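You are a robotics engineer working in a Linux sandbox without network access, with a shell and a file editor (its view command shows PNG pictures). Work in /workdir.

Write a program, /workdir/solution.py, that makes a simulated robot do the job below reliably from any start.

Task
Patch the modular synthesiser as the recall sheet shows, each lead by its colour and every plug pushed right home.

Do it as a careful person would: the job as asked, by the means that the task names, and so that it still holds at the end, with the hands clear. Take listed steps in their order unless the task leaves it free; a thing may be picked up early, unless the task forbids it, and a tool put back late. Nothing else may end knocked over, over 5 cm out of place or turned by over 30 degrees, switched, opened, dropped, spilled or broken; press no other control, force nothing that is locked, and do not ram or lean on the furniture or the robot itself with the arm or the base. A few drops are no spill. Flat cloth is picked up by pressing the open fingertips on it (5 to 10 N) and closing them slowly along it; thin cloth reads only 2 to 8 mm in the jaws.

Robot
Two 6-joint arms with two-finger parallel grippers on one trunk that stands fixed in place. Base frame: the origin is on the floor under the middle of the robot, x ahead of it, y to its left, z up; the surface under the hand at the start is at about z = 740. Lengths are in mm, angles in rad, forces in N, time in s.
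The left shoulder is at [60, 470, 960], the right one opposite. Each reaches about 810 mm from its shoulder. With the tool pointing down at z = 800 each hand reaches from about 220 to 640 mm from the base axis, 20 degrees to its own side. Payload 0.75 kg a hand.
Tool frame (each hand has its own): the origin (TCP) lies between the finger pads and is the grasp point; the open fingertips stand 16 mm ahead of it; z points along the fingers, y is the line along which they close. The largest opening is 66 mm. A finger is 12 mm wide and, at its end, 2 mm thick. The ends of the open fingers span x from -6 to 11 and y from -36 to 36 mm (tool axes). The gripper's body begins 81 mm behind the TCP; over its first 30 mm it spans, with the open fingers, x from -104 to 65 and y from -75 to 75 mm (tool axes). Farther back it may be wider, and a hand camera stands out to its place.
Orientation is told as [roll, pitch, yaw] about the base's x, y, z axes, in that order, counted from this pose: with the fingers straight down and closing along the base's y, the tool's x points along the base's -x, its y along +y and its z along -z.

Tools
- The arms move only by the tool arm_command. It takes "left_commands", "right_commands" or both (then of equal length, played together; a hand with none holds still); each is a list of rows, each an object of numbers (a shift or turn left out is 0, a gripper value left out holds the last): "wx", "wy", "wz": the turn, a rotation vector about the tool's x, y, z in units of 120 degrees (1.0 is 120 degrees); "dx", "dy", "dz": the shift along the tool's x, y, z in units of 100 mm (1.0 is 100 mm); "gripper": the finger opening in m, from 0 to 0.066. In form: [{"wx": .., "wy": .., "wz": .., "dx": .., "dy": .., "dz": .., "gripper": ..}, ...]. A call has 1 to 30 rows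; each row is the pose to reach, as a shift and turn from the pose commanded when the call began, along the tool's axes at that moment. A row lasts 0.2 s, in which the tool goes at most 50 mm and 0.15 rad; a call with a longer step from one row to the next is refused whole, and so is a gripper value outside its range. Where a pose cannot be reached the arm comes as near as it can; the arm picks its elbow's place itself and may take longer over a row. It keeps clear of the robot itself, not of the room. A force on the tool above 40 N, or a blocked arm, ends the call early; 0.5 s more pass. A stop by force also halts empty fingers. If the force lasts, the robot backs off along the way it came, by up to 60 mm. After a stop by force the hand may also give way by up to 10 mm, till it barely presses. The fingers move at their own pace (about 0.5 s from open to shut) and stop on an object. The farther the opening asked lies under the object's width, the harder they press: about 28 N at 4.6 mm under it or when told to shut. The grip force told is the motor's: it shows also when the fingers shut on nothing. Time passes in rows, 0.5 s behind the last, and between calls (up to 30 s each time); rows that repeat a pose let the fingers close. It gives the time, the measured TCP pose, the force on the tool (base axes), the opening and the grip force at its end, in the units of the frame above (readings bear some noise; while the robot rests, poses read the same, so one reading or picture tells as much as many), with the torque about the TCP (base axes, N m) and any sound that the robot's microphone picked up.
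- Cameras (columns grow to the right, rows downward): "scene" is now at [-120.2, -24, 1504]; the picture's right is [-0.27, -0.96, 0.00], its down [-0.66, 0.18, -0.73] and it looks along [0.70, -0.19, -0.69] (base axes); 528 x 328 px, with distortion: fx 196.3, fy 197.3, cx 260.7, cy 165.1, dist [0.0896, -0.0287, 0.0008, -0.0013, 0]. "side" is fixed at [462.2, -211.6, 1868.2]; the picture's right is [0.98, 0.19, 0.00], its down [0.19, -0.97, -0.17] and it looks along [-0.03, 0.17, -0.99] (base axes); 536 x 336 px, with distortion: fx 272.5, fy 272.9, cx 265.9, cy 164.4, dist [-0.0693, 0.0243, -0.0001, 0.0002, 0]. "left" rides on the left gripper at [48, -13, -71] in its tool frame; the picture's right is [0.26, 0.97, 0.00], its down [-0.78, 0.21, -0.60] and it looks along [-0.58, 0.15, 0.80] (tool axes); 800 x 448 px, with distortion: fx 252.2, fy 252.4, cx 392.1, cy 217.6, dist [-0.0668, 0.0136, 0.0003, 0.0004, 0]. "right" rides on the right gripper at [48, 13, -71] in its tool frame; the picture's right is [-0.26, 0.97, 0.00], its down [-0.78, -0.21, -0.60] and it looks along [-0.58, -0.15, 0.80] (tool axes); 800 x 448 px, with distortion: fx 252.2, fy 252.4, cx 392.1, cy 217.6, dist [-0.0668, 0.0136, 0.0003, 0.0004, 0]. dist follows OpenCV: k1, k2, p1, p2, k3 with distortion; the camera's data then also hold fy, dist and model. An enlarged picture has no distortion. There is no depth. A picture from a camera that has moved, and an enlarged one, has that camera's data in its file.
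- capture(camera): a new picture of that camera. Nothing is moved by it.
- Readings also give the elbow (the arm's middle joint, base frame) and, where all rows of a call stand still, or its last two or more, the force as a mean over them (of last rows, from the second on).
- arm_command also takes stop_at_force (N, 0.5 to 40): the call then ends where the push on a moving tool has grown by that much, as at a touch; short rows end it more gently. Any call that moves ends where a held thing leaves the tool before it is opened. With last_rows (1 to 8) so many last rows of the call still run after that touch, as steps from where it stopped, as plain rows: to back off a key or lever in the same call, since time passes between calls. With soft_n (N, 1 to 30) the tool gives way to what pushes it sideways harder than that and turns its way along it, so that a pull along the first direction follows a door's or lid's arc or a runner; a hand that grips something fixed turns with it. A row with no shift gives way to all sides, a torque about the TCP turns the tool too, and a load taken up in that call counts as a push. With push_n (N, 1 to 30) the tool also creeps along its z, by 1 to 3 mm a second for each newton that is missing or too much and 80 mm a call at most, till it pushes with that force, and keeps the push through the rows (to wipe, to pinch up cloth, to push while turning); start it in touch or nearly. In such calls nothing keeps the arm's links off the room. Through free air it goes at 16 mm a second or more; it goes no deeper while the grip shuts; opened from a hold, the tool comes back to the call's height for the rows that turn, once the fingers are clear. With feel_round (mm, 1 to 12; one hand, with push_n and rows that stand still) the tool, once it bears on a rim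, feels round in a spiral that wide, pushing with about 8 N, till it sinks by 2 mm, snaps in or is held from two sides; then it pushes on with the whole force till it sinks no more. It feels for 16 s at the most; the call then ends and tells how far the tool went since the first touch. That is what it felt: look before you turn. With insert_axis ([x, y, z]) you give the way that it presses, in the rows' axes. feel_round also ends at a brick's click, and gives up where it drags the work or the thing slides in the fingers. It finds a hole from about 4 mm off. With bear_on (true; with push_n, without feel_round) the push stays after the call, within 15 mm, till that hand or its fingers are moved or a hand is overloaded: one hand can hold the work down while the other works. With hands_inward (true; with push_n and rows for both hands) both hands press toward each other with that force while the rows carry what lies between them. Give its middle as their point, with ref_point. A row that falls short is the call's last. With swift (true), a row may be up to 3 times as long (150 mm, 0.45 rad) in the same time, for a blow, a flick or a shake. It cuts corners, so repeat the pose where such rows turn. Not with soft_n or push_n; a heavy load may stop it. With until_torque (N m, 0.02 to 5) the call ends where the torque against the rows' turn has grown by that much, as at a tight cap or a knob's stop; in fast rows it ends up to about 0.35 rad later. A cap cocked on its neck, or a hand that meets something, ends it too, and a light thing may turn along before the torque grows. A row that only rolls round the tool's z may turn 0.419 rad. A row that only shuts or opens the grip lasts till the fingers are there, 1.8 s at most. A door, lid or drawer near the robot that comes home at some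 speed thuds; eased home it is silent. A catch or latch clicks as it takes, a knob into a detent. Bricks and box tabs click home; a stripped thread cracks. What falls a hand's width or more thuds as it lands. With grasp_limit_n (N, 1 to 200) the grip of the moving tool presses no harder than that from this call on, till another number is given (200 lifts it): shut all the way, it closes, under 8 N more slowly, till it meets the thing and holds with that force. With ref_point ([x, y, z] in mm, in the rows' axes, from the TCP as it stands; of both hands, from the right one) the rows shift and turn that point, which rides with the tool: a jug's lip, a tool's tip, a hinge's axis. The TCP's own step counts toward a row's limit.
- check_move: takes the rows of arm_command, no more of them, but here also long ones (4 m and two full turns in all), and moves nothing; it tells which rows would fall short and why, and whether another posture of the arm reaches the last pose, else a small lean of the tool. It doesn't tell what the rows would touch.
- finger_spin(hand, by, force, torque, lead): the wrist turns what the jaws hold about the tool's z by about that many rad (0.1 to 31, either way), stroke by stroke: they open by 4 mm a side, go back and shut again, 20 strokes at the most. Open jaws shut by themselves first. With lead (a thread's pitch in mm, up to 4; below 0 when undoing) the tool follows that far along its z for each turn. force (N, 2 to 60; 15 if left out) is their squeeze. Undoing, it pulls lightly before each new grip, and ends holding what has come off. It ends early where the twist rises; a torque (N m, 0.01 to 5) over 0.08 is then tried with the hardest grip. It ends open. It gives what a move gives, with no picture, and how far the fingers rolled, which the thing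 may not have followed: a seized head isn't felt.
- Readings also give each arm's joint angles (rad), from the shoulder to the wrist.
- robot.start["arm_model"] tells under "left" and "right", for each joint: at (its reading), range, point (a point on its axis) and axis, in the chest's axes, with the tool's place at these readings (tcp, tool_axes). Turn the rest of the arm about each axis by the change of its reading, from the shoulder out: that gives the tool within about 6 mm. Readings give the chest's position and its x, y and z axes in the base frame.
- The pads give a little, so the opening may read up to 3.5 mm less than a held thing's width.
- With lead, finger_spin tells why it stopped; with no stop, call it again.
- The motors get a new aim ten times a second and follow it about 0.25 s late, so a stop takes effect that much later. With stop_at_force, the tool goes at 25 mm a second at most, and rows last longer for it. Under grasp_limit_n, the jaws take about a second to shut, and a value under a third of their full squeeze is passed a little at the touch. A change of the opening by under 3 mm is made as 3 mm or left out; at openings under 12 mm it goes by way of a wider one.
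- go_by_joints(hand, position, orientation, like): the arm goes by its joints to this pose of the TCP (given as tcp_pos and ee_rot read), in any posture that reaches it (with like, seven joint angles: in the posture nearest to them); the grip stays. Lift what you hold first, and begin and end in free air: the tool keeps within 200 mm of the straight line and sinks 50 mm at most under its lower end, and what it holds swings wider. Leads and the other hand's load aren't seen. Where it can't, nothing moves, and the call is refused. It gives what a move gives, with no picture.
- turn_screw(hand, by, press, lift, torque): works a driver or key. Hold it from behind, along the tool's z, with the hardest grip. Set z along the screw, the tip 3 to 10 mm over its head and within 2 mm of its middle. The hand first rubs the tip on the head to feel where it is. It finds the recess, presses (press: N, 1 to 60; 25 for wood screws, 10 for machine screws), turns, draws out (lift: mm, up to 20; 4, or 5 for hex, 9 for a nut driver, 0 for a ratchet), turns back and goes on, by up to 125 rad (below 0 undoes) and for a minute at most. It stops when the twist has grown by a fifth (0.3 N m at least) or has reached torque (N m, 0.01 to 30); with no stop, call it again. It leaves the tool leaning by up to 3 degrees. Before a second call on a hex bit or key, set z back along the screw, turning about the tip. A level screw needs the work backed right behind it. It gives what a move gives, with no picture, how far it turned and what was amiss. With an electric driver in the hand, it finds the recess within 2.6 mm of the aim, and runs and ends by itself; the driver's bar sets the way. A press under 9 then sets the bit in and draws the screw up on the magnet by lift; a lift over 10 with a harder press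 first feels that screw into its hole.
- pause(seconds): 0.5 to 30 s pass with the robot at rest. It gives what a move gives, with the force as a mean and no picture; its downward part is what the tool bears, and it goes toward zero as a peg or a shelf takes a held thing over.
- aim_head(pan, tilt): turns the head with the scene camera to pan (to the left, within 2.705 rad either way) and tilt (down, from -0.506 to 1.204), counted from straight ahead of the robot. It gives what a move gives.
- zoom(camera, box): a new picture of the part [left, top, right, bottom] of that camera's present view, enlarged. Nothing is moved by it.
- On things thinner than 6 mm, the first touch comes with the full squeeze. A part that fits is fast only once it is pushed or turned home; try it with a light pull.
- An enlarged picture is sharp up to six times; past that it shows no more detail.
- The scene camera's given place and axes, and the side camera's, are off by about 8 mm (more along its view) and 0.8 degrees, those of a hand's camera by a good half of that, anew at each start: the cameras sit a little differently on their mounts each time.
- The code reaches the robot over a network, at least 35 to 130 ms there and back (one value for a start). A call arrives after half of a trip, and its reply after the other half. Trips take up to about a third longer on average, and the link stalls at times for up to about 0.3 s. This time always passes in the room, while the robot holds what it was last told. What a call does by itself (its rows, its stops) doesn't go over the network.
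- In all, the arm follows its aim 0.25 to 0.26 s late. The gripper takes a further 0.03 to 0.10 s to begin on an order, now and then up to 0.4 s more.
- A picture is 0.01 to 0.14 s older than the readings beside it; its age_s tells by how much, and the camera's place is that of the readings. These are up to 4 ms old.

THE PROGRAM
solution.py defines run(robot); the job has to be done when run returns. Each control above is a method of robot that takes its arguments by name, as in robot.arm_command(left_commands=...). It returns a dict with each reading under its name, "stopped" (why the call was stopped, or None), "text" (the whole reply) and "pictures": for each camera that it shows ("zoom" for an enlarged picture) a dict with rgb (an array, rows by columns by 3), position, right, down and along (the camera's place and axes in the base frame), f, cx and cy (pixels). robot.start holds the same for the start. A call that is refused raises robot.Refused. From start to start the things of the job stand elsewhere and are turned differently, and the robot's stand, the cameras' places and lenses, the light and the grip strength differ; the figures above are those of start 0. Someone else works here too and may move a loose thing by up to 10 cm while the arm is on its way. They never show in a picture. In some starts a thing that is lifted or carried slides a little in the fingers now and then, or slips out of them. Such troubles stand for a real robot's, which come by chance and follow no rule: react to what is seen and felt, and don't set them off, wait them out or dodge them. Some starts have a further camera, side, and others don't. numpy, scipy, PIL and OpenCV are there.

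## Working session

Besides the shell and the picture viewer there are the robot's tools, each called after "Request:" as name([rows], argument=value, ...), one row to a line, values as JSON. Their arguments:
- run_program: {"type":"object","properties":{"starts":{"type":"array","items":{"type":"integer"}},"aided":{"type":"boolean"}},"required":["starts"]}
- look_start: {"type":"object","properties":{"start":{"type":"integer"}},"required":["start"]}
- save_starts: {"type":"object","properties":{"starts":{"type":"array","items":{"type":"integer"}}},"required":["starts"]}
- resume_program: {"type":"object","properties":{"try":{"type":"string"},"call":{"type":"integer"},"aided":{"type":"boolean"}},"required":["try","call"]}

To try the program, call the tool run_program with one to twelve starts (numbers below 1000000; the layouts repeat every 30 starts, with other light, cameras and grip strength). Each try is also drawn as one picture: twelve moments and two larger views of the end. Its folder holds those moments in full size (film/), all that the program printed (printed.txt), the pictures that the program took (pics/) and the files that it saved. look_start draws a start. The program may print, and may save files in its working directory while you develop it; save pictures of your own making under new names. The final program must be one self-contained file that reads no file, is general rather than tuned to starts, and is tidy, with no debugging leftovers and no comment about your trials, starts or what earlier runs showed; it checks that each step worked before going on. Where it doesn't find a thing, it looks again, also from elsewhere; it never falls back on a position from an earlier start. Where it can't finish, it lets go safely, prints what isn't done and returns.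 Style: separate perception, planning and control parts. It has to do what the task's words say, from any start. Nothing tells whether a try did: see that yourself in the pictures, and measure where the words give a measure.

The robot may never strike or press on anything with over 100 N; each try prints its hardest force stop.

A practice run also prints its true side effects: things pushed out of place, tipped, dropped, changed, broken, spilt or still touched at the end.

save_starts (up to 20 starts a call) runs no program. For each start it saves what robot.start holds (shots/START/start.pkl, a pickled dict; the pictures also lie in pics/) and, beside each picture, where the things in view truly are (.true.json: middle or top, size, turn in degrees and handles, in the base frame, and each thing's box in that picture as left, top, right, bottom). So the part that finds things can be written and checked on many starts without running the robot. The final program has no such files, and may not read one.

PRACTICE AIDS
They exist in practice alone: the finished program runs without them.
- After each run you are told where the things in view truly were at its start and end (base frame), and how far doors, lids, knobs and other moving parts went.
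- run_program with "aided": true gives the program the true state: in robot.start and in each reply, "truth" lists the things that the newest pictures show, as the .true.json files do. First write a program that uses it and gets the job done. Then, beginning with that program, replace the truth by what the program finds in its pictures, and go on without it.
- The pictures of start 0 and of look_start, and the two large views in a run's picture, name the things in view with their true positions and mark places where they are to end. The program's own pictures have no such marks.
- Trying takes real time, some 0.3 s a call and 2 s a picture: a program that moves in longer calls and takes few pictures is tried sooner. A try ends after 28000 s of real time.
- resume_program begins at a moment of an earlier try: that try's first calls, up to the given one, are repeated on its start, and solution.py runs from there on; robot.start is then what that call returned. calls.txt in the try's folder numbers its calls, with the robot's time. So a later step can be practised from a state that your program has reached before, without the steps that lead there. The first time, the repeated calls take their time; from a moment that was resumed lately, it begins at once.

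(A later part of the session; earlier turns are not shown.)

```bash
cd /workdir; cat src/d_panel.py src/e_plug.py
```

```text
# --------------------------------------------------------------------------------------------------
# Perception: the synthesiser's panel
# --------------------------------------------------------------------------------------------------
# The panel frame lies on the panel between the middle jacks: x to the back, y to the left, z up.

TABLE_Z, PANEL_Z = 740.0, 800.0
COLUMN_PITCH, ROW_PITCH = 56.0, 43.0
RING_INNER, RING_OUTER = 3.68, 9.04
MODULES = {"CLOCK": ("BEAT", "HALF"), "ENVELOPE": ("GATE", "OUT"), "WOBBLE": ("SINE", "SQUARE"),
           "OSCILLATOR": ("PITCH", "RAMP", "PULSE"), "FILTER": ("IN", "CUTOFF", "OUT"),
           "AMPLIFIER": ("IN", "LEVEL", "OUT")}
JACK_NAMES = [f"{module} {jack}" for module, jacks in MODULES.items() for jack in jacks]
JACK_CELLS = np.array([(row, column) for column, jacks in enumerate(MODULES.values()) for row in range(len(jacks))])
JACKS = np.c_[(1 - JACK_CELLS[:, 0]) * ROW_PITCH, (2.5 - JACK_CELLS[:, 1]) * COLUMN_PITCH, np.zeros(len(JACK_CELLS))]


def find_rings(view, frame, half_x, half_y, step, least):
    """Jack rings on the x-y plane of a frame, as rows of x, y and likeness."""
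    xs, ys = np.arange(-half_x, half_x, step), np.arange(-half_y, half_y, step)
    flat = view.flatten(view.rgb.mean(axis=2), frame, xs, ys)
    half = int(12.0 / step)
    radius = np.hypot(*np.mgrid[-half:half + 1, -half:half + 1]) * step
    ring = np.clip((radius - RING_INNER) / step + 0.5, 0, 1) * np.clip((RING_OUTER - radius) / step + 0.5, 0, 1)
    match = cv2.matchTemplate(flat, ring.astype(np.float32), cv2.TM_CCOEFF_NORMED)
    variance = cv2.blur(flat * flat, ring.shape) - cv2.blur(flat, ring.shape) ** 2
    match[variance[half:-half, half:-half] < 16.0] = 0.0
    peaks = (match == ndimage.maximum_filter(match, 2 * half)) & (match > least)
    i, j = np.nonzero(peaks[1:-1, 1:-1])
    i, j = i + 1, j + 1
    x = xs[i + half] + step * peak_offset(match[i - 1, j], match[i, j], match[i + 1, j])
    y = ys[j + half] + step * peak_offset(match[i, j - 1], match[i, j], match[i, j + 1])
    return np.c_[x, y, match[i, j]]


def grow_lattice(points, first, second):
    """Row and column numbers of the points that lie on the lattice through two neighbours in a row."""
    across = points[second] - points[first]
    down = np.array([across[1], -across[0]]) * ROW_PITCH / COLUMN_PITCH
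    cells = (points - points[first]) @ np.linalg.inv(np.array([down, across]))
    members = np.zeros(len(points), bool)
    for span in (1, 2, 3, 5, 5):
        whole = np.round(cells)
        members = (distance(cells, whole) < 0.22) & (np.abs(whole) <= [2, span]).all(axis=1)
        if members.sum() >= 6 and (np.unique(whole[members, 0], return_counts=True)[1] >= 2).sum() >= 2:
            mapping = cv2.findHomography(points[members], whole[members])[0]
            if mapping is not None:
                cells = cv2.perspectiveTransform(points[None], mapping)[0]
    members &= distance(cells, np.round(cells)) < 0.1
    return np.flatnonzero(members), np.round(cells[members]).astype(int)


def name_rings(points):
    """Pairs of ring and jack numbers, if the rings fit the panel's layout in one way only."""
    best = (0, 0, [])
    for first, second in itertools.permutations(range(len(points)), 2):
        across = points[second] - points[first]
        if not (0.7 * COLUMN_PITCH < -across[1] < 1.3 * COLUMN_PITCH and abs(across[0]) < 0.55 * -across[1]):
            continue
        rings, cells = grow_lattice(points, first, second)
        fits = [np.argwhere(((cells + shift)[:, None] == JACK_CELLS[None]).all(axis=2))
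                for shift in itertools.product(range(3), range(5))]
        fits.sort(key=len, reverse=True)
        if len(fits[0]) > best[0]:
            best = (len(fits[0]), len(fits[1]), [(rings[ring], jack) for ring, jack in fits[0]])
    return np.array(best[2]) if best[0] >= 9 and best[0] > best[1] else None


def fit_camera(view, points, pixels, camera):
    def errors(six):
        return (view.project(points, camera @ nudge(six)) - pixels).ravel()
    fit = least_squares(errors, np.zeros(6), loss="soft_l1", f_scale=0.3, x_scale=[0.01] * 3 + [2.0] * 3)
    return camera @ nudge(fit.x), np.sqrt(np.mean(fit.fun ** 2))


@dataclass
class PanelSighting:
    view: View
    jacks: np.ndarray
    pixels: np.ndarray
    camera_on_panel: np.ndarray


def sight_panel(view):
    """Where the camera stands over the panel, from the jack rings; None if too few of them show."""
    frame = pose(place=[450.0, 0.0, PANEL_Z])
    rings = find_rings(view, frame, 280.0, 380.0, 1.0, 0.52)
    rings = rings[np.argsort(-rings[:, 2])[:30]]
    pairs = name_rings(rings[:, :2])
    if pairs is None:
        return None
    jacks, found = pairs[:, 1], apply(frame, rings[pairs[:, 0]] * [1, 1, 0])
    frame = pose(place=found.mean(axis=0) - JACKS[jacks].mean(axis=0))
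    camera, _ = fit_camera(view, JACKS[jacks], view.project(found), inverse(frame) @ view.camera)
    for _ in range(2):
        frame = view.camera @ inverse(camera)
        rings = find_rings(view, frame, 65.0, 162.0, 0.5, 0.7) * [1, 1, 0]
        near, jacks = np.nonzero(distance(rings[:, None], JACKS[None]) < 3.0)
        if len(jacks) < 8:
            return None
        pixels = view.project(apply(frame, rings[near]))
        camera, error = fit_camera(view, JACKS[jacks], pixels, camera)
    return PanelSighting(view, jacks, pixels, camera) if error < 0.002 * view.focal[0] else None


def calibrate(arms, sightings):
    """Fit both arms' errors and the panel's place to the sightings; returns the panel frame and the misfits."""
    count = len(ArmModel.ERROR_SPREAD)
    seen = [(arms[side], sighting) for side in arms for sighting in sightings[side]]
    guess = np.mean([(s.view.camera @ inverse(s.camera_on_panel))[:2, 3] for _, s in seen], axis=0)

    def unpack(values):
        for number, arm in enumerate(arms.values()):
            arm.set_errors(values[3 + number * count:][:count] * ArmModel.ERROR_SPREAD)
        return pose(turn_z(values[2] / 100), [guess[0] + values[0], guess[1] + values[1], PANEL_Z])

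    def misfits(values):
        panel, rows = unpack(values), []
        for arm, sighting in seen:
            truly = inverse(panel) @ arm.true_camera(sighting.view.told, sighting.view.joints)
            slip = truly @ inverse(sighting.camera_on_panel)
            spin = (slip[[2, 0, 1], [1, 2, 0]] - slip[[1, 2, 0], [2, 0, 1]]) / 2
            rows.append(np.r_[spin / deg(0.15), slip[:3, 3] / 0.7])
        return np.array(rows)

    start = np.concatenate([np.zeros(3)] + [arm.errors / ArmModel.ERROR_SPREAD for arm in arms.values()])
    fit = least_squares(lambda values: np.r_[misfits(values).ravel(), values[3:]], start, loss="soft_l1", f_scale=2.0)
    return unpack(fit.x), np.sqrt((misfits(fit.x) ** 2).mean(axis=1))


def fit_jack(view, panel, jack, reaches=(3.0, 2.0, 1.0, 0.5)):
    """The middle of a jack from the edges of its ring, and the share of those edges that show."""
    angles = np.linspace(0, 2 * np.pi, 48, endpoint=False)
    radial = np.tile(np.c_[np.cos(angles), np.sin(angles), 0 * angles] @ panel[:3, :3].T, (2, 1))
    radius = np.repeat([RING_OUTER, RING_INNER], len(angles))[:, None]
    rising = np.repeat([-1.0, 1.0], len(angles))[:, None]
    image = cv2.GaussianBlur(view.rgb.mean(axis=2), (0, 0), 0.8)
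    expected = apply(panel, JACKS[jack])
    rings = find_rings(view, pose(panel[:3, :3], expected), 26.0, 26.0, 0.5, 0.45)
    if not len(rings):
        return expected, 0.0
    middle = expected + panel[:3, :2] @ rings[np.argmax(rings[:, 2]), :2]
    scale = view.scale_at(middle)
    for reach in reaches:
        pixels = view.project(middle + radius * radial)
        along = view.project(middle + radius * radial + 0.1 * np.cross(UP, radial)) - pixels
        normals = unit(np.c_[-along[:, 1], along[:, 0]])
        steps = np.arange(-1, 1.01, 0.05) * max(0.5 * reach * scale, 2.0)
        lines = pixels[:, None] + steps[None, :, None] * normals[:, None]
        step = rising * (sample(image, lines + normals[:, None]) - sample(image, lines - normals[:, None]))
        best, rows = 1 + np.argmax(step[:, 1:-1], axis=1), np.arange(len(step))
        fine = np.clip(peak_offset(*(step[rows, best + k] for k in (-1, 0, 1))), -1, 1)
        edges = pixels + (steps[best] + fine * (steps[1] - steps[0]))[:, None] * normals
        weights = ramp(step[rows, best], 3.0, 12.0)

        def misfits(place):
            return np.sum((view.project(place + radius * radial) - edges) * normals, axis=1) / scale

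        middle = least_squares(lambda place: np.r_[weights * misfits(place) / (0.1 * reach), (place - expected)[2] / 2.0],
                               middle, loss="cauchy").x
    return middle, np.mean((np.abs(misfits(middle)) < 0.2) & (weights > 0.3))


# --------------------------------------------------------------------------------------------------
# Perception: colours and plugs
# --------------------------------------------------------------------------------------------------

# hue in degrees, its tolerance, least saturation
HUES = {"red": (-3.0, 14.0, 0.95), "yellow": (-57.0, 9.0, 1.15), "green": (-131.0, 25.0, 0.35),
        "blue": (148.0, 22.0, 0.55), "purple": (85.0, 22.0, 0.45)}
COLOURS = (*HUES, "white")
NEUTRAL = np.array([0.11, -0.16])

# A plug's outline: distance from the pin's tip, radius.
PIN_LENGTH, PIN_RADIUS, BARREL_END, BARREL_RADIUS, PLUG_LENGTH = 29.4, 3.05, 61.8, 7.0, 75.0
PROFILE = np.array([(0.0, 1.8), (1.5, PIN_RADIUS), (PIN_LENGTH, PIN_RADIUS), (PIN_LENGTH, 6.05), (30.9, BARREL_RADIUS),
                    (BARREL_END, BARREL_RADIUS), (65.6, 4.4), (PLUG_LENGTH, 3.2)])


def likeness(rgb, colour):
    """How much pixels look like a lead of this colour, from 0 to 1."""
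    logs = np.log(np.asarray(rgb, np.float32) + 4.0)
    a, b = logs[..., 0] - logs[..., 1] - NEUTRAL[0], logs[..., 2] - logs[..., 1] - NEUTRAL[1]
    u, v = a - b / 2, b * np.sqrt(0.75)
    saturation, brightest = np.hypot(u, v), np.max(rgb, axis=-1)
    if colour == "white":
        return ramp(saturation, 0.3, 0.15) * ramp(brightest, 70.0, 130.0)
    hue, tolerance, least = HUES[colour]
    off = np.abs(wrap(np.arctan2(v, u) - deg(hue))) / deg(tolerance)
    return ramp(off, 1.4, 0.8) * ramp(saturation, 0.8 * least, 1.1 * least) * ramp(brightest, 14.0, 26.0)


@dataclass
class Plug:
    """A plug's pin tip, and its axis from the tip toward the cable."""
    tip: np.ndarray
    axis: np.ndarray

    def at(self, along):
        return self.tip + np.multiply.outer(along, self.axis)

    def moved(self, matrix):
        return Plug(apply(matrix, self.tip), matrix[:3, :3] @ self.axis)

    def varied(self, five):
        """The plug shifted, and tilted about its barrel."""
        side = unit(np.cross(self.axis, np.eye(3)[np.argmin(np.abs(self.axis))]))
        axis = unit(self.axis + five[3] * side + five[4] * np.cross(self.axis, side))
        return Plug(self.at(40.0) + five[:3] - 40.0 * axis, axis)


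def plug_outline(plug, eye):
    """Points of the plug's outline as seen from the eye, the outward directions there, and which are coloured."""
    along = np.r_[np.arange(4.0, 25.0, 3.0), np.arange(32.0, 61.0, 2.4), 62.7, 63.7, 64.7, 68.0, 70.5, 73.0]
    radius = np.interp(along, *PROFILE.T)
    slope = (np.interp(along + 0.1, *PROFILE.T) - radius) / 0.1
    depth = (plug.tip - eye) @ plug.axis
    away = plug.tip - eye - depth * plug.axis
    reach = np.linalg.norm(away)
    away = away / reach
    side = np.cross(plug.axis, away)
    cosine = np.tile(np.clip((slope * (depth + along) - radius) / reach, -0.95, 0.95), 2)
    sine = np.sqrt(1 - cosine ** 2) * np.repeat([1, -1], len(along))
    radial = np.outer(cosine, away) + np.outer(sine, side)
    points = [plug.at(np.tile(along, 2)) + np.tile(radius, 2)[:, None] * radial]
    outward = [radial - np.outer(np.tile(slope, 2), plug.axis)]
    coloured = [np.tile(along > PIN_LENGTH, 2)]
    for (rim_along, rim_radius), angles in ((PROFILE[0], deg([-40, 0, 40])),
                                            (PROFILE[3], deg([-65, -55, -45, -35, 35, 45, 55, 65]))):
        facing = np.sign(depth + rim_along)
        radial = np.outer(np.cos(angles), away * facing) + np.outer(np.sin(angles), side)
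        rim = plug.at(rim_along) + rim_radius * radial
        normal = np.cross(np.cross(plug.axis, radial), rim - eye)
        points.append(rim)
        outward.append(normal * -np.sign(normal @ plug.axis)[:, None])
        coloured.append(np.full(len(angles), rim_along > 0))
    return np.vstack(points), unit(np.vstack(outward)), np.concatenate(coloured)


class EdgeFinder:
    """Finds a plug's edges in one view, near those of a guess."""

    def __init__(self, view, colour):
        self.view = view
        self.image = cv2.GaussianBlur(np.sqrt(view.rgb + 4.0), (0, 0), 0.8)
        self.colour = likeness(self.image ** 2 - 4.0, colour).astype(np.float32)

    def find(self, plug, reach):
        """Edge pixels, their normals and weights; the search goes so many mm to each side."""
        points, outward, coloured = plug_outline(plug, self.view.eye)
        pixels = self.view.project(points)
        ray = unit(points - self.view.eye)
        along = self.view.project(points + 0.1 * np.cross(ray, outward)) - pixels
        normals = np.c_[along[:, 1], -along[:, 0]] / np.maximum(np.linalg.norm(along, axis=1), 1e-9)[:, None]
        normals *= np.sign(np.sum(normals * (self.view.project(points + 0.1 * outward) - pixels), axis=1))[:, None]
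        scale = self.view.scale_at(plug.at(40.0))
        half = max(reach * scale, 2.0)
        steps = np.arange(-np.ceil(half) - 1, np.ceil(half) + 1.1, 0.5)
        lines = pixels[:, None] + steps[None, :, None] * normals[:, None]
        step = np.linalg.norm(sample(self.image, lines + normals[:, None]) - sample(self.image, lines - normals[:, None]),
                              axis=2)
        margin = max(0.6 * scale, 2.0) * normals[:, None]
        inside, outside = sample(self.colour, lines - margin), sample(self.colour, lines + margin)
        fitting = np.where(coloured[:, None], (0.15 + inside) * (1.2 - outside), 0.6 * (1.1 - inside) * (1.1 - outside))
        best = 1 + np.argmax((np.sqrt(step) * fitting * np.exp(-0.5 * (steps / half) ** 2))[:, 1:-1], axis=1)
        rows = np.arange(len(best))
        for _ in range(2):
            best = np.clip(best - 1 + np.argmax([step[rows, best + k] for k in (-1, 0, 1)], axis=0), 1, len(steps) - 2)
        fine = np.clip(peak_offset(*(step[rows, best + k] for k in (-1, 0, 1))), -1, 1)
        weights = ramp(step[rows, best], 0.3, 1.2) * self.view.shows(points, 3.0 + half) * np.where(coloured, 1.0, 0.5)
        return pixels + (steps[best] + 0.5 * fine)[:, None] * normals, normals / scale, weights


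def fit_plug(views, colour, guess, prior=None, reaches=(4.0, 3.0, 2.0, 1.0, 0.6)):
    """Draws a guess onto the plug's edges; returns the plug and the share of its outline that lies on edges."""
    finders, plug = [EdgeFinder(view, colour) for view in views], guess
    for reach in reaches:
        edges = [finder.find(plug, reach) for finder in finders]

        def misfits(candidate):
            return np.concatenate([np.sum((view.project(plug_outline(candidate, view.eye)[0]) - pixels) * normals, axis=1)
                                   for view, (pixels, normals, _) in zip(views, edges)])

        weights = np.concatenate([edge[2] for edge in edges])
        noise = max(0.15 * reach, 0.25 / views[0].scale_at(plug.at(40.0)))
        for _ in range(3):
            robust = np.sqrt(weights / (1 + (misfits(plug) / (2 * noise)) ** 2)) / noise
            plug = improve(plug, lambda p: np.r_[robust * misfits(p), prior(p) if prior else []])
    shown = np.concatenate([view.shows(plug_outline(plug, view.eye)[0], 3.0) for view in views])
    on_edge = (np.abs(misfits(plug)) < 2 * noise + 0.1) & (weights > 0.2)
    return plug, on_edge.sum() / max(shown.sum(), len(shown) / 2)


def improve(plug, errors):
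    """One damped Gauss-Newton step on the plug's five freedoms."""
    sizes, now = np.array([1.0, 1.0, 1.0, 0.02, 0.02]), errors(plug)
    slopes = np.array([(errors(plug.varied(0.01 * step)) - now) / 0.01 for step in np.diag(sizes)]).T
    return plug.varied(-sizes * np.linalg.solve(slopes.T @ slopes + 0.02 * np.eye(5), slopes.T @ now))
```

```bash
cd /workdir; cat src/k_room.py src/m_rig.py dev/dbg.py dev/load.py
```

```text
# --------------------------------------------------------------------------------------------------
# Planning: what the arms must keep clear of (a body is a set of balls: x, y, z, radius)
# --------------------------------------------------------------------------------------------------

FINGER_BALLS = np.array([(3.0, 1.0, 12.5, 3.0), (4.5, 2.5, 3.0, 4.0), (7.0, 5.0, -9.0, 6.0), (11.0, 8.0, -24.0, 9.0),
                         (16.0, 12.0, -42.0, 12.0), (16.0, 14.0, -62.0, 14.0)])
BODY_BALLS = np.array([(x, y, -96.0, 16.0) for x in (-12.0, 12.0) for y in (-60.0, -30.0, 0.0, 30.0, 60.0)]
                      + [(-82.0, y, -120.0, 28.0) for y in (-8.0, 8.0)]
                      + [(-45.0, 0.0, -122.0, 20.0), (0.0, 0.0, -130.0, 36.0), (0.0, 0.0, -170.0, 36.0)])


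@functools.lru_cache(maxsize=None)
def hand_balls(sign, gap):
    """The gripper in its tool frame, fingertips first."""
    fingers = [ball * [x, y, 1, 1] + [0, y * gap / 2, 0, 0] for ball in FINGER_BALLS for x in (-1, 1) for y in (-1, 1)]
    return np.vstack([fingers, BODY_BALLS, [(52.0, 13.0 * sign, -88.0, 18.0)]])


def moved_balls(matrix, balls):
    return np.c_[apply(matrix, balls[:, :3]), balls[:, 3]]


def rod(start, end, radius, count):
    return np.c_[np.linspace(start, end, count), np.full(count, radius)]


def arm_balls(model, joints, gap):
    elbow, wrist, tool = model.chain(joints + model.offsets)
    return moved_balls(model.base, np.vstack([moved_balls(tool, hand_balls(model.sign, round(gap))),
                                              rod(wrist, elbow, 38.0, 7)]))


def apart(balls, others):
    """The least gap between two bodies."""
    return (cdist(balls[:, :3], others[:, :3]) - balls[:, 3:] - others[:, 3]).min() if len(others) else np.inf


# --------------------------------------------------------------------------------------------------
# Control: the hands
# --------------------------------------------------------------------------------------------------

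ROW_TIME, ROW_SHIFT, ROW_TURN, MOST_ROWS = 0.2, 44.0, 0.135, 30
FRICTION_BAND = np.array([4.0, 11.0, 6.5, 4.0, 3.0, 4.0]) / 1000  # how far a joint trails its aim, either way


class Setback(Exception):
    """A step did not work; the job goes on from what is seen next."""


class Hand:
    """The latest readings of one arm, and the joint angles that its motors aim at."""

    def __init__(self, side, start):
        self.side = side
        self.model = ArmModel(side, start)
        self.take(start)
        self.aim = self.joints - self.sag(self.joints)
        self.trail = np.zeros(6)

    def take(self, reply):
        self.joints = np.delete(np.array(reply[f"{self.side}_joint angles"], float), 2)
        self.read = pose(Rotation.from_euler("xyz", reply[f"{self.side}_ee_rot"]).as_matrix() @ FINGERS_DOWN,
                         reply[f"{self.side}_tcp_pos"])
        self.gap = reply[f"{self.side}_finger_gap"]
        self.force = np.array(reply.get(f"{self.side}_mean force") or reply[f"{self.side}_contact_force"], float)

    @property
    def pose(self):
        return self.read @ inverse(self.model.read_pose(self.joints)) @ self.model.true_pose(self.joints)

    def sag(self, joints):
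        """How far the arm's weight takes its joints from their aim."""
        elbow, wrist, tool = self.model.chain(joints)
        out = [(point - self.model.shoulder) @ heading(self.model.sign * joints[0]) for point in (elbow, wrist, tool[:3, 3])]
        return np.array([0.0, 2e-5 * (out[1] + out[2]), 1.3e-5 * (out[1] + out[2] - 2 * out[0]), 0.0, 0.003, 0.0])

    def aims_along(self, path, offset=None):
        """The aims that draw the joints along a path against their weight and friction."""
        aims, trail, last = [], self.trail, self.joints
        for joints in path:
            trail = np.clip(trail - 20.0 * np.sign(joints - last) * np.maximum(np.abs(joints - last) - 0.0006, 0.0),
                            -FRICTION_BAND, FRICTION_BAND)
            aims.append(joints - trail - (self.sag(joints) if offset is None else offset))
            last = joints
        return aims

    def aim_at(self, aim):
        self.trail = np.clip(self.trail - (aim - self.aim), -FRICTION_BAND, FRICTION_BAND)
        self.aim = aim

    def row(self, aim, gap=None):
        step = inverse(self.model.read_pose(self.aim)) @ self.model.read_pose(aim)
        values = np.r_[turn_vector(step[:3, :3]) / deg(120), step[:3, 3] / 100]
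        row = dict(zip(("wx", "wy", "wz", "dx", "dy", "dz"), map(float, values)))
        return row if gap is None else dict(row, gripper=gap / 1000)

    def line_to(self, target):
        """The postures along a straight line from here to a true pose."""
        here, joints, path = self.pose, self.joints, []
        slip = self.model.true_pose(joints) @ inverse(here)
        shift, angle = gap_between(here, target)
        count = int(max(shift / 8.0, angle / 0.06)) + 1
        for step in range(count):
            joints = self.model.posture_near(slip @ blend(here, target, (step + 1) / count), joints)
            if joints is None:
                raise Setback(f"the {self.side} hand can't reach {target[:3, 3].round()}")
            path.append(joints)
        return path


class Rig:
    """Motions of the two hands, and their cameras."""

    def __init__(self, robot):
        self.robot = robot
        self.hands = {side: Hand(side, robot.start) for side in SIDES}
        self.reply = robot.start

    def call(self, name, **arguments):
        try:
            reply = getattr(self.robot, name)(**arguments)
        except self.robot.Refused as refusal:
            raise Setback(f"{name} was refused: {refusal}") from refusal
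        if "left_tcp_pos" in reply:
            self.reply = reply
            for hand in self.hands.values():
                hand.take(reply)
        return reply

    def pause(self, seconds):
        self.call("pause", seconds=seconds)

    def look(self, hand, points=None, margin=8.0):
        """A picture from the hand's camera, enlarged round some points if they are given."""
        if points is None:
            reply = self.call("capture", camera=hand.side)
        else:
            reply = self.call("zoom", camera=hand.side, box=zoom_box(hand.pose @ hand.model.mount, points, margin))
        view = View(next(iter(reply["pictures"].values())))
        view.joints = hand.joints
        view.camera = hand.model.true_camera(view.told, view.joints)
        return view

    def play(self, aims, gap=None, **options):
        """Runs each hand's list of aims as the rows of one call; tells whether they ran to their end."""
        rows = {f"{hand.side}_commands": [hand.row(aim, gap) for aim in path] for hand, path in aims.items()}
        reply = self.call("arm_command", **rows, **options)
        cut_short = reply["stopped"] or "out of reach" in reply["text"]
        for hand, path in aims.items():
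            for aim in path:
                hand.aim_at(aim)
            if cut_short:
                hand.aim, hand.trail = hand.joints - hand.sag(hand.joints), np.zeros(6)
        return not cut_short

    def grip(self, hand, gap, rows=2, **options):
        self.play({hand: [hand.aim] * rows}, gap, **options)

    def jump(self, hand, joints):
        aim = hand.aims_along([joints])[0]
        tool = hand.model.read_pose(aim)
        reply = self.call("go_by_joints", hand=hand.side, position=tool[:3, 3].tolist(),
                          orientation=Rotation.from_matrix(tool[:3, :3] @ FINGERS_DOWN).as_euler("xyz").tolist(),
                          like=np.insert(aim, 2, 0.0).tolist())
        hand.aim_at(aim)
        if reply["stopped"]:
            hand.aim, hand.trail = hand.joints - hand.sag(hand.joints), np.zeros(6)
            raise Setback(f"the {hand.side} arm was stopped: {reply['stopped']}")

    def follow(self, paths, speed=200.0, gap=None, **options):
        """Moves the hands together along lists of postures, easing in and out."""
        timed = {hand: Timetable(hand.model, [hand.aim] + hand.aims_along(path), speed) for hand, path in paths.items()}
        count = max(table.rows for table in timed.values())
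        aims = {hand: table.aims(count) for hand, table in timed.items()}
        return all(self.play({hand: path[first:first + MOST_ROWS] for hand, path in aims.items()}, gap, **options)
                   for first in range(0, count, MOST_ROWS))

    def ease(self, hand, target, speed=60.0, **options):
        """A short straight move, reckoned from where the hand has come to rest under its present aim."""
        aims = hand.aims_along(hand.line_to(target), hand.joints - hand.aim - hand.trail)
        table = Timetable(hand.model, [hand.aim] + aims, speed)
        return self.play({hand: table.aims(min(table.rows, MOST_ROWS))}, **options)


class Timetable:
    """A path of aims, cut into rows that keep the speed and the limits of a row."""

    def __init__(self, model, path, speed):
        poses = [model.read_pose(joints) for joints in path]
        steps = np.array([gap_between(a, b) for a, b in zip(poses, poses[1:])])
        self.path = np.array(path)
        turns = np.maximum(steps[:, 1] / ROW_TURN, np.abs(np.diff(self.path, axis=0)).max(axis=1) / 0.2)
        self.costs = np.r_[0.0, np.cumsum(np.maximum(steps[:, 0] / min(speed * ROW_TIME, ROW_SHIFT), turns) + 1e-6)]
        self.rows = int(np.ceil(self.costs[-1])) + (3 if self.costs[-1] > 3 else 1)

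    def aims(self, count):
        rows = np.arange(count)
        easing = min(count - self.costs[-1], count / 2)
        paces = np.minimum(np.minimum(rows + 1, count - rows) / (easing + 1), 1.0)
        places = np.cumsum(paces) / paces.sum() * self.costs[-1]
        return list(np.array([np.interp(places, self.costs, joint) for joint in self.path.T]).T)


import pickle, time
np.set_printoptions(precision=2,suppress=True,linewidth=200)
LOG=[]
def show(rig,hand,tag=''):
    r=rig.reply; print(tag,'t',r['t'],hand.side,'true',hand.pose[:3,3],'F',hand.force,'gap',hand.gap,r[hand.side+'_grip_force'],'stop',r['stopped'])
    for l in r['text'].split('\n'):
        if not l.startswith(('left_','right_','t:','chest','head')) and 'joints allow' not in l: print('   >',l)
def plugs(r,col): return [t for t in r.get('truth',[]) if t['name']==col+' patch plug']
def line(hand,target,q=None):
    q=hand.joints if q is None else q; a=hand.model.true_pose(q); d,an=gap_between(a,target); n=int(max(d/15,an/0.08))+1; out=[]
    for i in range(n):
        q=hand.model.posture_near(blend(a,target,(i+1)/n),q); assert q is not None,('unreachable',target[:3,3],i,n); out.append(q)
    return out
def jline(a,b,n=30): return [a+(b-a)*(i+1)/n for i in range(n)]
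def tool_axes(az,tilt,roll): return turn_z(az)@turn_y(-tilt)@FINGERS_DOWN@turn_z(roll)
def best_q(hand,T): return min(hand.model.postures(T),key=lambda q:abs(q[3]),default=None)
def aimed(hand,eye,target,row=95,ref=None):
    m=hand.model; ray=m.mount[:3,:3]@unit([0,(row-217.6)/252,1]); al=unit(np.subtract(target,eye)); out=[]
    for a in deg(np.arange(0,360,10)):
        R=turn(al*a)@turn_onto(ray,al); T=pose(R,eye-R@m.mount[:3,3])
        for q in m.postures(T,0.1): out.append((abs(q[3])+.5*abs(q[5]) if ref is None else np.abs(q-ref).sum(),q))
    return min(out,key=lambda x:x[0])[1] if out else None
def park(rig,hand): rig.jump(hand,best_q(hand,pose(tool_axes(0,0.3,0),[330,-450*hand.model.sign,1050])))
def calib(rig):
    S={s:[] for s in SIDES}; c=np.array([410,-20,PANEL_Z]); park(rig,rig.hands['left'])
    for side in ('right','left'):
        h=rig.hands[side]; m=h.model; ray=m.mount[:3,:3]@unit([0,-0.42,1])
        for az,tilt,roll,dist in [(30,40,150,330),(75,45,-150,280),(50,20,60,250),(15,15,0,250),(80,30,-20,230),(45,25,-70,240)]:
            R=tool_axes(deg(az)*m.sign,deg(tilt),deg(roll)*m.sign); q=None
            for extra in (0,30,60,-30):
                T=pose(R,c-R@ray*(dist+extra)-R@m.mount[:3,3]); q=best_q(h,T)
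                if q is not None and T[2,3]>900: break
            if q is None: print('no pose',az,tilt,roll); continue
            try: rig.jump(h,q)
            except Setback as e: print(e); continue
            rig.pause(0.5); v=rig.look(h); s=sight_panel(v); print(side,az,tilt,roll,None if s is None else len(s.jacks),(h.joints-q)*1000)
            if s: S[side].append(s); c=np.r_[(v.camera@inverse(s.camera_on_panel))[:2,3],PANEL_Z]
        park(rig,h)
    P,m=calibrate({s:h.model for s,h in rig.hands.items()},S); print('panel',P[:3,3],np.degrees(np.arctan2(P[1,0],P[0,0])),m)
    for h in rig.hands.values(): a=h.model; print(np.degrees(a.errors[:9]),a.errors[9:12],np.degrees(a.errors[12:15]),a.errors[15:])
    return P
def keep(v,tag,**k): LOG.append(dict(tag=tag,rgb=v.rgb.astype(np.uint8),view={a:b for a,b in v.__dict__.items() if a!='rgb'},**k)); return v
def resumed(robot,start,run):
    import glob
    robot.start['arm_model']=pickle.load(open(f'/workdir/shots/{start}/start.pkl','rb'))['arm_model']
    cal=pickle.load(open(glob.glob(f'/workdir/runs/{run:03d}_*')[0]+'/log.pkl','rb'))[0]
    rig=Rig(robot)
    for s,h in rig.hands.items(): h.model.set_errors(cal['err'][s])
    LOG.append(cal); return rig,cal['P']
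def tp(rig,col,cam='scene'):
    r=rig.call('capture',camera=cam); return plugs(r,col)
def ptp(rig,col,tag,cam='scene'):
    p=tp(rig,col,cam); print(tag,rig.reply['t'],[(a['centre'],a['yaw'],a['tilt']) for a in p]); return p
def shot(rig,h,tag,col,point=None,half=45):
    v=rig.look(h) ; keep(v,tag,side=h.side,pose=h.pose,gap=h.gap)
    if point is not None:
        u=v.project(np.array([point]))[0]; s=v.scale_at(np.array(point))*half
        w=min(s*800/448,399); hh=w*448/800; u=np.clip(u,[w,hh],[800-w,448-hh])
        r=rig.robot.zoom(camera=h.side,box=[int(u[0]-w),int(u[1]-hh),int(u[0]+w),int(u[1]+hh)])
        z=View(next(iter(r['pictures'].values()))); z.joints=h.joints; z.camera=h.model.true_camera(z.told,z.joints)
        keep(z,tag+'z',side=h.side,pose=h.pose,gap=h.gap,truth=plugs(r,col))
    return v
def glide(rig,h,T,speed=150,**k): return rig.follow({h:line(h,T)},speed,**k)
def air_take(rig,h,col,az,alpha=deg(50),s=50,pick=lambda ps:min(ps,key=lambda p:p['centre'][2]),zg=5):
    p=pick(ptp(rig,col,'hang')); c=np.array(p['centre'])+[0,0,s-37.5]
    A=tool_axes(az,alpha,0); T=pose(A,c-A[:,2]*zg); pre=shifted(T,-heading(az)*60)
    q=best_q(h,shifted(T,-heading(az)*110)); rig.jump(h,q); rig.grip(h,50); rig.pause(.5); shot(rig,h,'far',col,c,50)
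    glide(rig,h,pre,100); rig.correct(h,pre); shot(rig,h,'pre',col,c,45)
    p=pick(LOG[-1]['truth']); c=np.array(p['centre'])+[0,0,s-37.5]; T=pose(A,c-A[:,2]*zg)
    rig.correct(h,T); show(rig,h,'in'); print('err',h.pose[:3,3]-T[:3,3]); rig.correct(h,T); print('err',h.pose[:3,3]-T[:3,3]); shot(rig,h,'in',col,c-[0,0,25],30)
    rig.grip(h,0,4); show(rig,h,'shut'); shot(rig,h,'held',col,c-[0,0,25],28); p=pick(LOG[-1]['truth']); print(p)
    print('centre in tool',apply(inverse(h.pose),p['centre']))
    return inverse(h.pose)@pose(turn_z(az),np.array(p['centre'])-[0,0,37.5])
def q_for(h,place,az,roll,tilts=range(20,111,5),j5=0.7):
    out=[]
    for t in tilts:
        for q in h.model.postures(pose(tool_axes(az,deg(t),roll),place),0.1):
            if abs(q[3])<1.6: out.append((abs(q[4]-j5),t,q))
    o=min(out,key=lambda x:x[0]); print('q_for',h.side,o[1],o[2]); return o[2]
def both(rig,qs,speed=150): return rig.follow({h:jline(h.joints,q) for h,q in qs.items()},speed)
def insert_pose(h,tip,P,jack,az,up): return pose(turn_z(az),apply(P,JACKS[JACK_NAMES.index(jack)])+[0,0,up])@inverse(tip)
def jac(m,q,local=np.zeros(3)):
    T=m.true_pose(q); J=np.zeros((6,6))
    for i in range(6):
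        U=m.true_pose(q+1e-5*np.eye(6)[i]); J[:3,i]=(apply(U,local)-apply(T,local))/1e-5; J[3:,i]=turn_vector(U[:3,:3]@T[:3,:3].T)/1e-5
    return J
import glob, pickle, sys, time, json
for _f in sorted(glob.glob('/workdir/src/*.py')): exec(compile(open(_f).read(),_f,'exec'))
np.set_printoptions(precision=2,suppress=True,linewidth=200)
def start(i): return pickle.load(open(f'/workdir/shots/{i}/start.pkl','rb'))
def rundir(n): return glob.glob(f'/workdir/runs/{int(n):03d}_*')[0]
def save(name,im): cv2.imwrite('/workdir/tmp/'+name,np.clip(im,0,255).astype(np.uint8)[...,::-1] if im.ndim==3 else np.clip(im,0,255).astype(np.uint8))
def logged(n): return pickle.load(open(rundir(n)+'/log.pkl','rb'))
def asview(l):
    v=View.__new__(View); v.__dict__.update(l['view']); v.rgb=l['rgb'].astype(np.float32); return v
def drawplug(v,plug,im=None,col=(0,255,0)):
    im=np.clip(v.rgb*1.3,0,255).astype(np.uint8).copy() if im is None else im
    for u in v.project(plug_outline(plug,v.eye)[0]):
        if np.all(np.abs(u)<5000): cv2.circle(im,(int(round(u[0]*8)),int(round(u[1]*8))),10,col,-1,cv2.LINE_AA,3)
    return im
def unwarp(v,plug,res=8):
    c=plug.at(40.); side=unit(np.cross(plug.axis,c-v.eye)); F=pose(np.c_[side,plug.axis,np.cross(side,plug.axis)],plug.tip)
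    return v.flatten(v.rgb,F,np.arange(-10,10,1/res),np.arange(-5,85,1/res))
```

View /workdir/start0/pics/000_side.png

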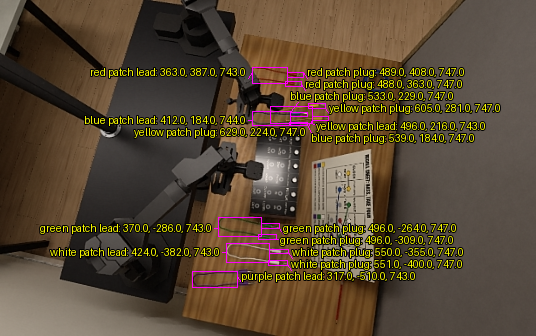

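View /workdir/start0/pics/000_scene.png

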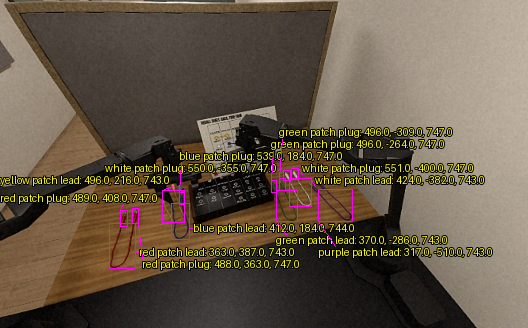

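```bash
cd /workdir; cat dev/ex10.py dev/ex11.py dev/ex9.py dev/ex8.py dev/ex7.py dev/ex6.py; cat dev/lm.py dev/mont.py; ls shots/0 shots/0/pics; cat shots/0/pics/*side.true.json | head -80
```

```text
def run(robot):
    t0=time.time(); rig,P=resumed(robot,0,7); L,R=rig.hands['left'],rig.hands['right']
    cal=pickle.load(open('/workdir/tmp/cal0.pkl','rb'))[0]; P=cal['P']; LOG[0]=cal
    for s,h in rig.hands.items(): h.model.set_errors(cal['err'][s])
    try:
        h=R; g=Plug(np.array([0,0,5.])+50*np.array([np.sin(.87),0,np.cos(.87)]),-np.array([np.sin(.87),0,np.cos(.87)])).moved(h.pose)
        v=keep(rig.look(h,g.at(np.array([0,75.]))),'held'); p,q=fit_plug([v],'red',g,reaches=(6,4,3,2,1,.6,.6)); held=p.moved(inverse(h.pose)); print(held,q,np.degrees(np.arctan2(-held.axis[0],-held.axis[2])))
        j=JACK_NAMES.index('FILTER IN'); jack=apply(P,JACKS[j])
        A=tool_axes(deg(18),deg(50),0); A=turn_onto(A@held.axis,UP)@A; T=pose(A,jack-A@held.tip); print(best_q(R,T))
        both(rig,{L:q_for(L,[440,20,1160],deg(-50),0),R:best_q(R,shifted(T,[0,0,80]))})
        rig.follow({L:L.line_to(shifted(L.pose,[0,0,-60])),R:R.line_to(shifted(T,[0,0,22]))},100)
        def measure(tag):
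            g=held.moved(h.pose); v=keep(rig.look(h,np.r_[g.at(np.array([0,70.])),[jack]],10),tag); p,q=fit_plug([v],'red',g,reaches=(2,1,.6,.6)); m,qm=fit_jack(v,P,j)
            print(tag,rig.reply['t'],'tip-jack',p.tip-m,'axis',np.degrees(p.axis[:2]),'q %.2f %.2f'%(q,qm),'jack',m-jack,'slid',p.moved(inverse(h.pose)).tip-held.tip,'F',h.force); return p,m
        def target(p,m,up):
            Rm=turn_onto(p.axis,UP); return pose(Rm,m+UP*up-Rm@p.tip)@h.pose
        p,m=measure('hover')
        for up in (14,9,6,4,3,3,3,3):
            rig.ease(h,target(p,m,up)); p,m=measure('hover')
            if up==3 and np.hypot(*(p.tip-m)[:2])<.7: break
        T=target(p,m,0)
        for d in (4,9,14,19,24,29):
            rig.ease(h,shifted(h.pose,[*(T[:2,3]-h.pose[:2,3])*(d==4),-7 if d==4 else -5])); print(d,h.pose[:3,3]-T[:3,3],h.force,[l for l in rig.reply['text'].split('\n') if 'sound' in l or 'click' in l],rig.reply['stopped'])
            if h.force[2]>25: break
        keep(rig.look(h),'in'); ptp(rig,'red','in')
    finally:
        print('real',time.time()-t0); pickle.dump(LOG,open('log.pkl','wb'))
def run(robot):
    t0=time.time(); rig,P=resumed(robot,0,13); L,R=rig.hands['left'],rig.hands['right']
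    try:
        h=R; T=h.pose; q0=h.joints.copy(); a0=h.aim.copy(); K=np.array([180,265,227,21,95,20.])*1000; T=shifted(T,[-1.6,-.5,0])
        held=Plug(np.array([40.62,-2.35,28.37]),unit([-0.79,0.06,-0.61])); j=JACK_NAMES.index('FILTER IN'); jack=apply(P,JACKS[j])
        def measure():
            g=held.moved(h.pose); v=rig.look(h,np.r_[g.at(np.array([10,70.])),[jack]],10); p,q=fit_plug([v],'red',g,reaches=(3,2,1,.6,.6)); m,qm=fit_jack(v,P,j)
            print('     tip-jack',p.tip-m,'axis',np.degrees(p.axis[:2]),'q %.2f %.2f'%(q,qm),[(a['centre'],a['tilt']) for a in plugs(rig.robot.capture(camera='scene'),'red')][1:])
        measure()
        for f,lead in ((0,2),(0,3),(0,3),(4,3),(8,3),(12,3),(16,3),(20,3),(24,3),(28,2),(32,1)):
            d=h.pose[2,3]-T[2,3]-lead; q=h.line_to(shifted(T,[0,0,d]))[-1]; J=jac(h.model,q)
            a=a0+(q-q0)+J[:3].T@[0,0,-f]/K
            rig.play({h:[(h.aim+a)/2,a,a]}); mom=np.array(rig.reply['right_moment'])*1000; tau=J.T@np.r_[h.force,mom]
            print(f,h.pose[:3,3]-T[:3,3],np.degrees(turn_vector(h.pose[:3,:3]@T[:3,:3].T)),'F',h.force,mom,rig.reply['stopped'])
            print([l for l in rig.reply['text'].split('\n') if 'sound' in l or 'heard' in l or 'click' in l],'     defl',(h.joints-q0-(h.aim-a0))*1000,'tau',tau/1000); measure()
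        keep(rig.look(h),'in'); keep(rig.look(h,[jack],30),'inz'); print(rig.reply['text'])
    finally:
        print('real',time.time()-t0); pickle.dump(LOG,open('log.pkl','wb'))
def run(robot):
    t0=time.time(); rig,P=resumed(robot,0,7); L,R=rig.hands['left'],rig.hands['right']
    rng=np.random.default_rng(0); D=[]
    def rec(h,tag): D.append(dict(tag=tag,side=h.side,aim=h.aim.copy(),read=h.read.copy(),q=h.joints.copy(),t=rig.reply['t'],F=h.force))
    try:
        for h,place,az in ((R,[505,-130,900],40),(L,[430,0,900],-50)):
            q=best_q(h,pose(tool_axes(deg(az),deg(50),0),place)); rig.jump(h,q); rec(h,'jump')
            for i in range(3): rig.pause(.5); rec(h,'pause')
            a=q-DROOP
            for sgn in (1,-1,1):
                for i in range(8):
                    a=a+sgn*0.003*np.array([1,1,-1,1,1,1]); rig.play({h:[h.model.read_pose(a)]}); rec(h,'ramp')
                for i in range(2): rig.pause(1); rec(h,'pause')
            for i in range(20):
                a=q-DROOP+rng.normal(0,.012,6); rig.play({h:[h.model.read_pose(a)]}); rec(h,'rand')
                if i%4==3: rig.pause(1); rec(h,'pause')
            park(rig,h)
    finally:
        print('real',time.time()-t0); pickle.dump(D,open('log.pkl','wb'))
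def run(robot):
    t0=time.time(); rig,P=resumed(robot,0,7); L,R=rig.hands['left'],rig.hands['right']
    try:
        p=min(ptp(rig,'red','hang'),key=lambda p:p['centre'][2]); tipR=inverse(R.pose)@pose(turn_z(deg(55)),np.array(p['centre'])-[0,0,37.5])
        LOG.append(dict(tag='tips',R=tipR))
        TR=insert_pose(R,tipR,P,'FILTER IN',deg(40),0)
        both(rig,{L:q_for(L,[440,20,1160],deg(-50),0),R:best_q(R,shifted(TR,[0,0,80]))}); ptp(rig,'red','both')
        rig.follow({L:line(L,shifted(L.pose,[0,0,-60])),R:line(R,shifted(TR,[0,0,14]))},100); rig.correct(R,shifted(TR,[0,0,10])); rig.correct(R,shifted(TR,[0,0,8]))
        print('err',R.pose[:3,3]-TR[:3,3]); shot(rig,R,'hover','red',apply(TR@tipR,[0,0,10]),35); print(LOG[-1]['truth'],apply(TR@tipR,[0,0,0]))
        axis=(R.pose[:3,:3].T@[0,0,-1]).tolist(); show(rig,R)
        rig.play({R:[R.aim]*3},push_n=20,feel_round=5,insert_axis=axis); show(rig,R,'felt'); print('err',R.pose[:3,3]-TR[:3,3])
        shot(rig,R,'in','red',apply(TR@tipR,[0,0,10]),35); print(LOG[-1]['truth'])
        rig.pause(.5); show(rig,R,'rest')
    finally:
        print('real',time.time()-t0); pickle.dump(LOG,open('log.pkl','wb'))
def run(robot):
    t0=time.time(); rig,P=resumed(robot,0,7); L,R=rig.hands['left'],rig.hands['right']
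    try:
        park(rig,R)
        H=pose(tool_axes(deg(-45),deg(90),0),[400,90,1350]); glide(rig,L,H); rig.pause(2)
        tipR=air_take(rig,R,'red',deg(55))
        # swap
        TL=pose(tool_axes(deg(-45),deg(80),0),[390,150,1150]); TR=pose(tool_axes(deg(55),deg(70),deg(-45)),[400,-30,1100])
        rig.follow({L:line(L,TL),R:line(R,TR)},150); ptp(rig,'red','mid')
        TL=pose(tool_axes(deg(-45),deg(45),0),[380,160,1020]); TR=pose(tool_axes(deg(55),deg(90),deg(-90)),[410,-20,1330])
        rig.follow({L:line(L,TL),R:line(R,TR)},150); ptp(rig,'red','swapped'); show(rig,L); show(rig,R)
        rig.grip(L,50); glide(rig,L,shifted(TL,[-50,90,30]))
        for i in range(3): rig.pause(.5); ptp(rig,'red','free')
        tipL=air_take(rig,L,'red',deg(-55))
        LOG.append(dict(tag='tips',L=tipL,R=tipR))
    finally:
        print('real',time.time()-t0); pickle.dump(LOG,open('log.pkl','wb'))
def run(robot):
    t0=time.time(); rig,P=resumed(robot,0,7); L,R=rig.hands['left'],rig.hands['right']
    try:
        t=tp(rig,'red')[0]; c=np.array(t['centre']); az=deg(t['yaw']-90)
        g=c-heading(az)*(37+70); g[2]=TABLE_Z+15
        T=pose(tool_axes(az,0,0),g)
        rig.jump(L,best_q(L,shifted(T,[0,0,70]))); rig.grip(L,44); rig.pause(.5); shot(rig,L,'over','red')
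        glide(rig,L,shifted(T,[0,0,15]),100); rig.correct(L,shifted(T,[0,0,15])); show(rig,L,'low')
        for i in range(5):
            rig.play({L:[shifted(L.aim,[0,0,-6])]*2}); show(rig,L,'down')
        shot(rig,L,'at','red'); rig.grip(L,0,4); show(rig,L,'shut'); shot(rig,L,'shut','red')
        glide(rig,L,shifted(T,[20,-60,200])); show(rig,L,'up')
        H=pose(tool_axes(az,deg(30),0),[400,220,1200]); glide(rig,L,H); rig.pause(2); ptp(rig,'red','t30')
        rig.jump(R,aimed(R,[400,-150,1050],[420,220,1080])); rig.pause(.5); shot(rig,R,'hang30','red')
        for tilt,roll in ((60,0),(90,0),(90,90)):
            H=pose(tool_axes(deg(-30),deg(tilt),deg(roll)),[400,200,1240]); glide(rig,L,H); rig.pause(2); ptp(rig,'red',f't{tilt} {roll}','right'); show(rig,L)
    finally:
        print('real',time.time()-t0); pickle.dump(LOG,open('log.pkl','wb'))
import sys; exec(open('/workdir/dev/load.py').read())
sys.path.insert(0,'/workdir'); from dev.mont import mont
L=pickle.load(open(rundir(sys.argv[1])+'/log.pkl','rb'))
mont([l['rgb'][...,::-1].copy() for l in L if l['tag'] in sys.argv[4:]],'/workdir/tmp/m.png',int(sys.argv[2]),int(sys.argv[3]))
import sys, cv2, numpy as np, os
def mont(files,out,cols=2,w=800):
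    ims=[]
    for f in files:
        im=cv2.imread(f) if isinstance(f,str) else f
        h=int(w*448/800); s=min(w/im.shape[1],h/im.shape[0]); im=cv2.resize(im,(int(im.shape[1]*s),int(im.shape[0]*s)),interpolation=cv2.INTER_AREA)
        c=np.zeros((h,w,3),np.uint8); c[:im.shape[0],:im.shape[1]]=im
        if isinstance(f,str): cv2.putText(c,os.path.basename(f)[:-4],(4,16),0,0.55,(0,255,255),2)
        ims.append(c)
    while len(ims)%cols: ims.append(np.zeros_like(ims[0]))
    cv2.imwrite(out,np.vstack([np.hstack(ims[i:i+cols]) for i in range(0,len(ims),cols)]))
if __name__=='__main__':
    import glob
    d=glob.glob('runs/'+sys.argv[1]+'*')[0]; cols=int(sys.argv[2]); w=int(sys.argv[3])
    fs=[]
    for a in sys.argv[4:]:
        if a=='all': fs+=sorted(glob.glob(f'{d}/pics/*.png'),key=lambda f:int(os.path.basename(f).split('_')[0]))[4:]
        elif '-' in a:
            lo,hi=map(int,a.split('-')); fs+=[f for f in sorted(glob.glob(f'{d}/pics/*.png'),key=lambda f:int(os.path.basename(f).split('_')[0])) if lo<=int(os.path.basename(f).split('_')[0])<=hi]
        else: fs+=sorted(glob.glob(f'{d}/pics/{int(a):03d}_*.png'))
    mont(fs,'tmp/m.png',cols,w)
shots/0:
pics
start.pkl

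shots/0/pics:
000_left.json
000_left.png
000_left.true.json
000_right.json
000_right.png
000_right.true.json
000_scene.json
000_scene.png
000_scene.true.json
000_side.json
000_side.png
000_side.true.json
{"time_s": 0.0, "things": [{"name": "yellow patch lead", "centre": [496.0, 216.0, 743.0], "corners": [[595.0, 217.0, 746.0], [571.0, 270.0, 746.0], [416.0, 204.0, 742.0], [428.0, 176.0, 742.0]], "top_z": 746.0, "box": [270, 106, 312, 123]}, {"name": "yellow patch plug", "centre": [605.0, 281.0, 747.0], "size": [14.0, 14.0, 75.0], "yaw": 108.0, "tilt": 90, "foot_top_z": [737.0, 756.0], "box": [308, 103, 325, 108]}, {"name": "yellow patch plug", "centre": [629.0, 224.0, 747.0], "size": [14.0, 14.0, 75.0], "yaw": 102.0, "tilt": 90, "foot_top_z": [737.0, 756.0], "box": [312, 116, 328, 120]}, {"name": "white patch lead", "centre": [424.0, -382.0, 743.0], "corners": [[515.0, -401.0, 746.0], [514.0, -356.0, 746.0], [354.0, -366.0, 742.0], [348.0, -400.0, 742.0]], "top_z": 746.0, "box": [226, 243, 269, 262]}, {"name": "white patch plug", "centre": [550.0, -355.0, 747.0], "size": [14.0, 14.0, 75.0], "yaw": 92.0, "tilt": 90, "foot_top_z": [737.0, 756.0], "box": [269, 249, 288, 253]}, {"name": "white patch plug", "centre": [551.0, -400.0, 747.0], "size": [14.0, 14.0, 75.0], "yaw": 92.0, "tilt": 90, "foot_top_z": [737.0, 756.0], "box": [268, 260, 287, 265]}, {"name": "blue patch lead", "centre": [412.0, 184.0, 744.0], "corners": [[504.0, 179.0, 746.0], [498.0, 221.0, 747.0], [337.0, 194.0, 744.0], [342.0, 159.0, 742.0]], "top_z": 747.0, "box": [252, 111, 290, 125]}, {"name": "blue patch plug", "centre": [533.0, 229.0, 747.0], "size": [14.0, 14.0, 75.0], "yaw": 101.0, "tilt": 89, "foot_top_z": [737.0, 757.0], "box": [290, 112, 307, 116]}, {"name": "blue patch plug", "centre": [539.0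, 184.0, 747.0], "size": [14.0, 14.0, 75.0], "yaw": 99.0, "tilt": 90, "foot_top_z": [737.0, 756.0], "box": [289, 122, 307, 125]}, {"name": "green patch lead", "centre": [370.0, -286.0, 743.0], "corners": [[460.0, -309.0, 746.0], [461.0, -264.0, 746.0], [301.0, -267.0, 742.0], [293.0, -301.0, 742.0]], "top_z": 746.0, "box": [218, 217, 261, 236]}, {"name": "green patch plug", "centre": [496.0, -264.0, 747.0], "size": [14.0, 14.0, 75.0], "yaw": 89.0, "tilt": 90, "foot_top_z": [737.0, 756.0], "box": [261, 223, 279, 228]}, {"name": "green patch plug", "centre": [496.0, -309.0, 747.0], "size": [14.0, 14.0, 75.0], "yaw": 89.0, "tilt": 90, "foot_top_z": [737.0, 756.0], "box": [258, 234, 276, 239]}, {"name": "red patch lead", "centre": [363.0, 387.0, 743.0], "corners": [[453.0, 363.0, 746.0], [453.0, 408.0, 746.0], [292.0, 406.0, 742.0], [292.0, 370.0, 742.0]], "top_z": 746.0, "box": [252, 67, 287, 83]}, {"name": "red patch plug", "centre": [489.0, 408.0, 747.0], "size": [14.0, 14.0, 75.0], "yaw": 89.0, "tilt": 90, "foot_top_z": [737.0, 756.0], "box": [287, 72, 303, 77]}, {"name": "red patch plug", "centre": [488.0, 363.0, 747.0], "size": [14.0, 14.0, 75.0], "yaw": 89.0, "tilt": 90, "foot_top_z": [737.0, 756.0], "box": [285, 81, 301, 86]}, {"name": "purple patch lead", "centre": [317.0, -510.0, 743.0], "corners": [[411.0, -509.0, 746.0], [399.0, -466.0, 746.0], [237.0, -513.0, 742.0], [249.0, -546.0, 742.0]], "top_z": 746.0, "box": [192, 271, 237, 287]}]}
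```

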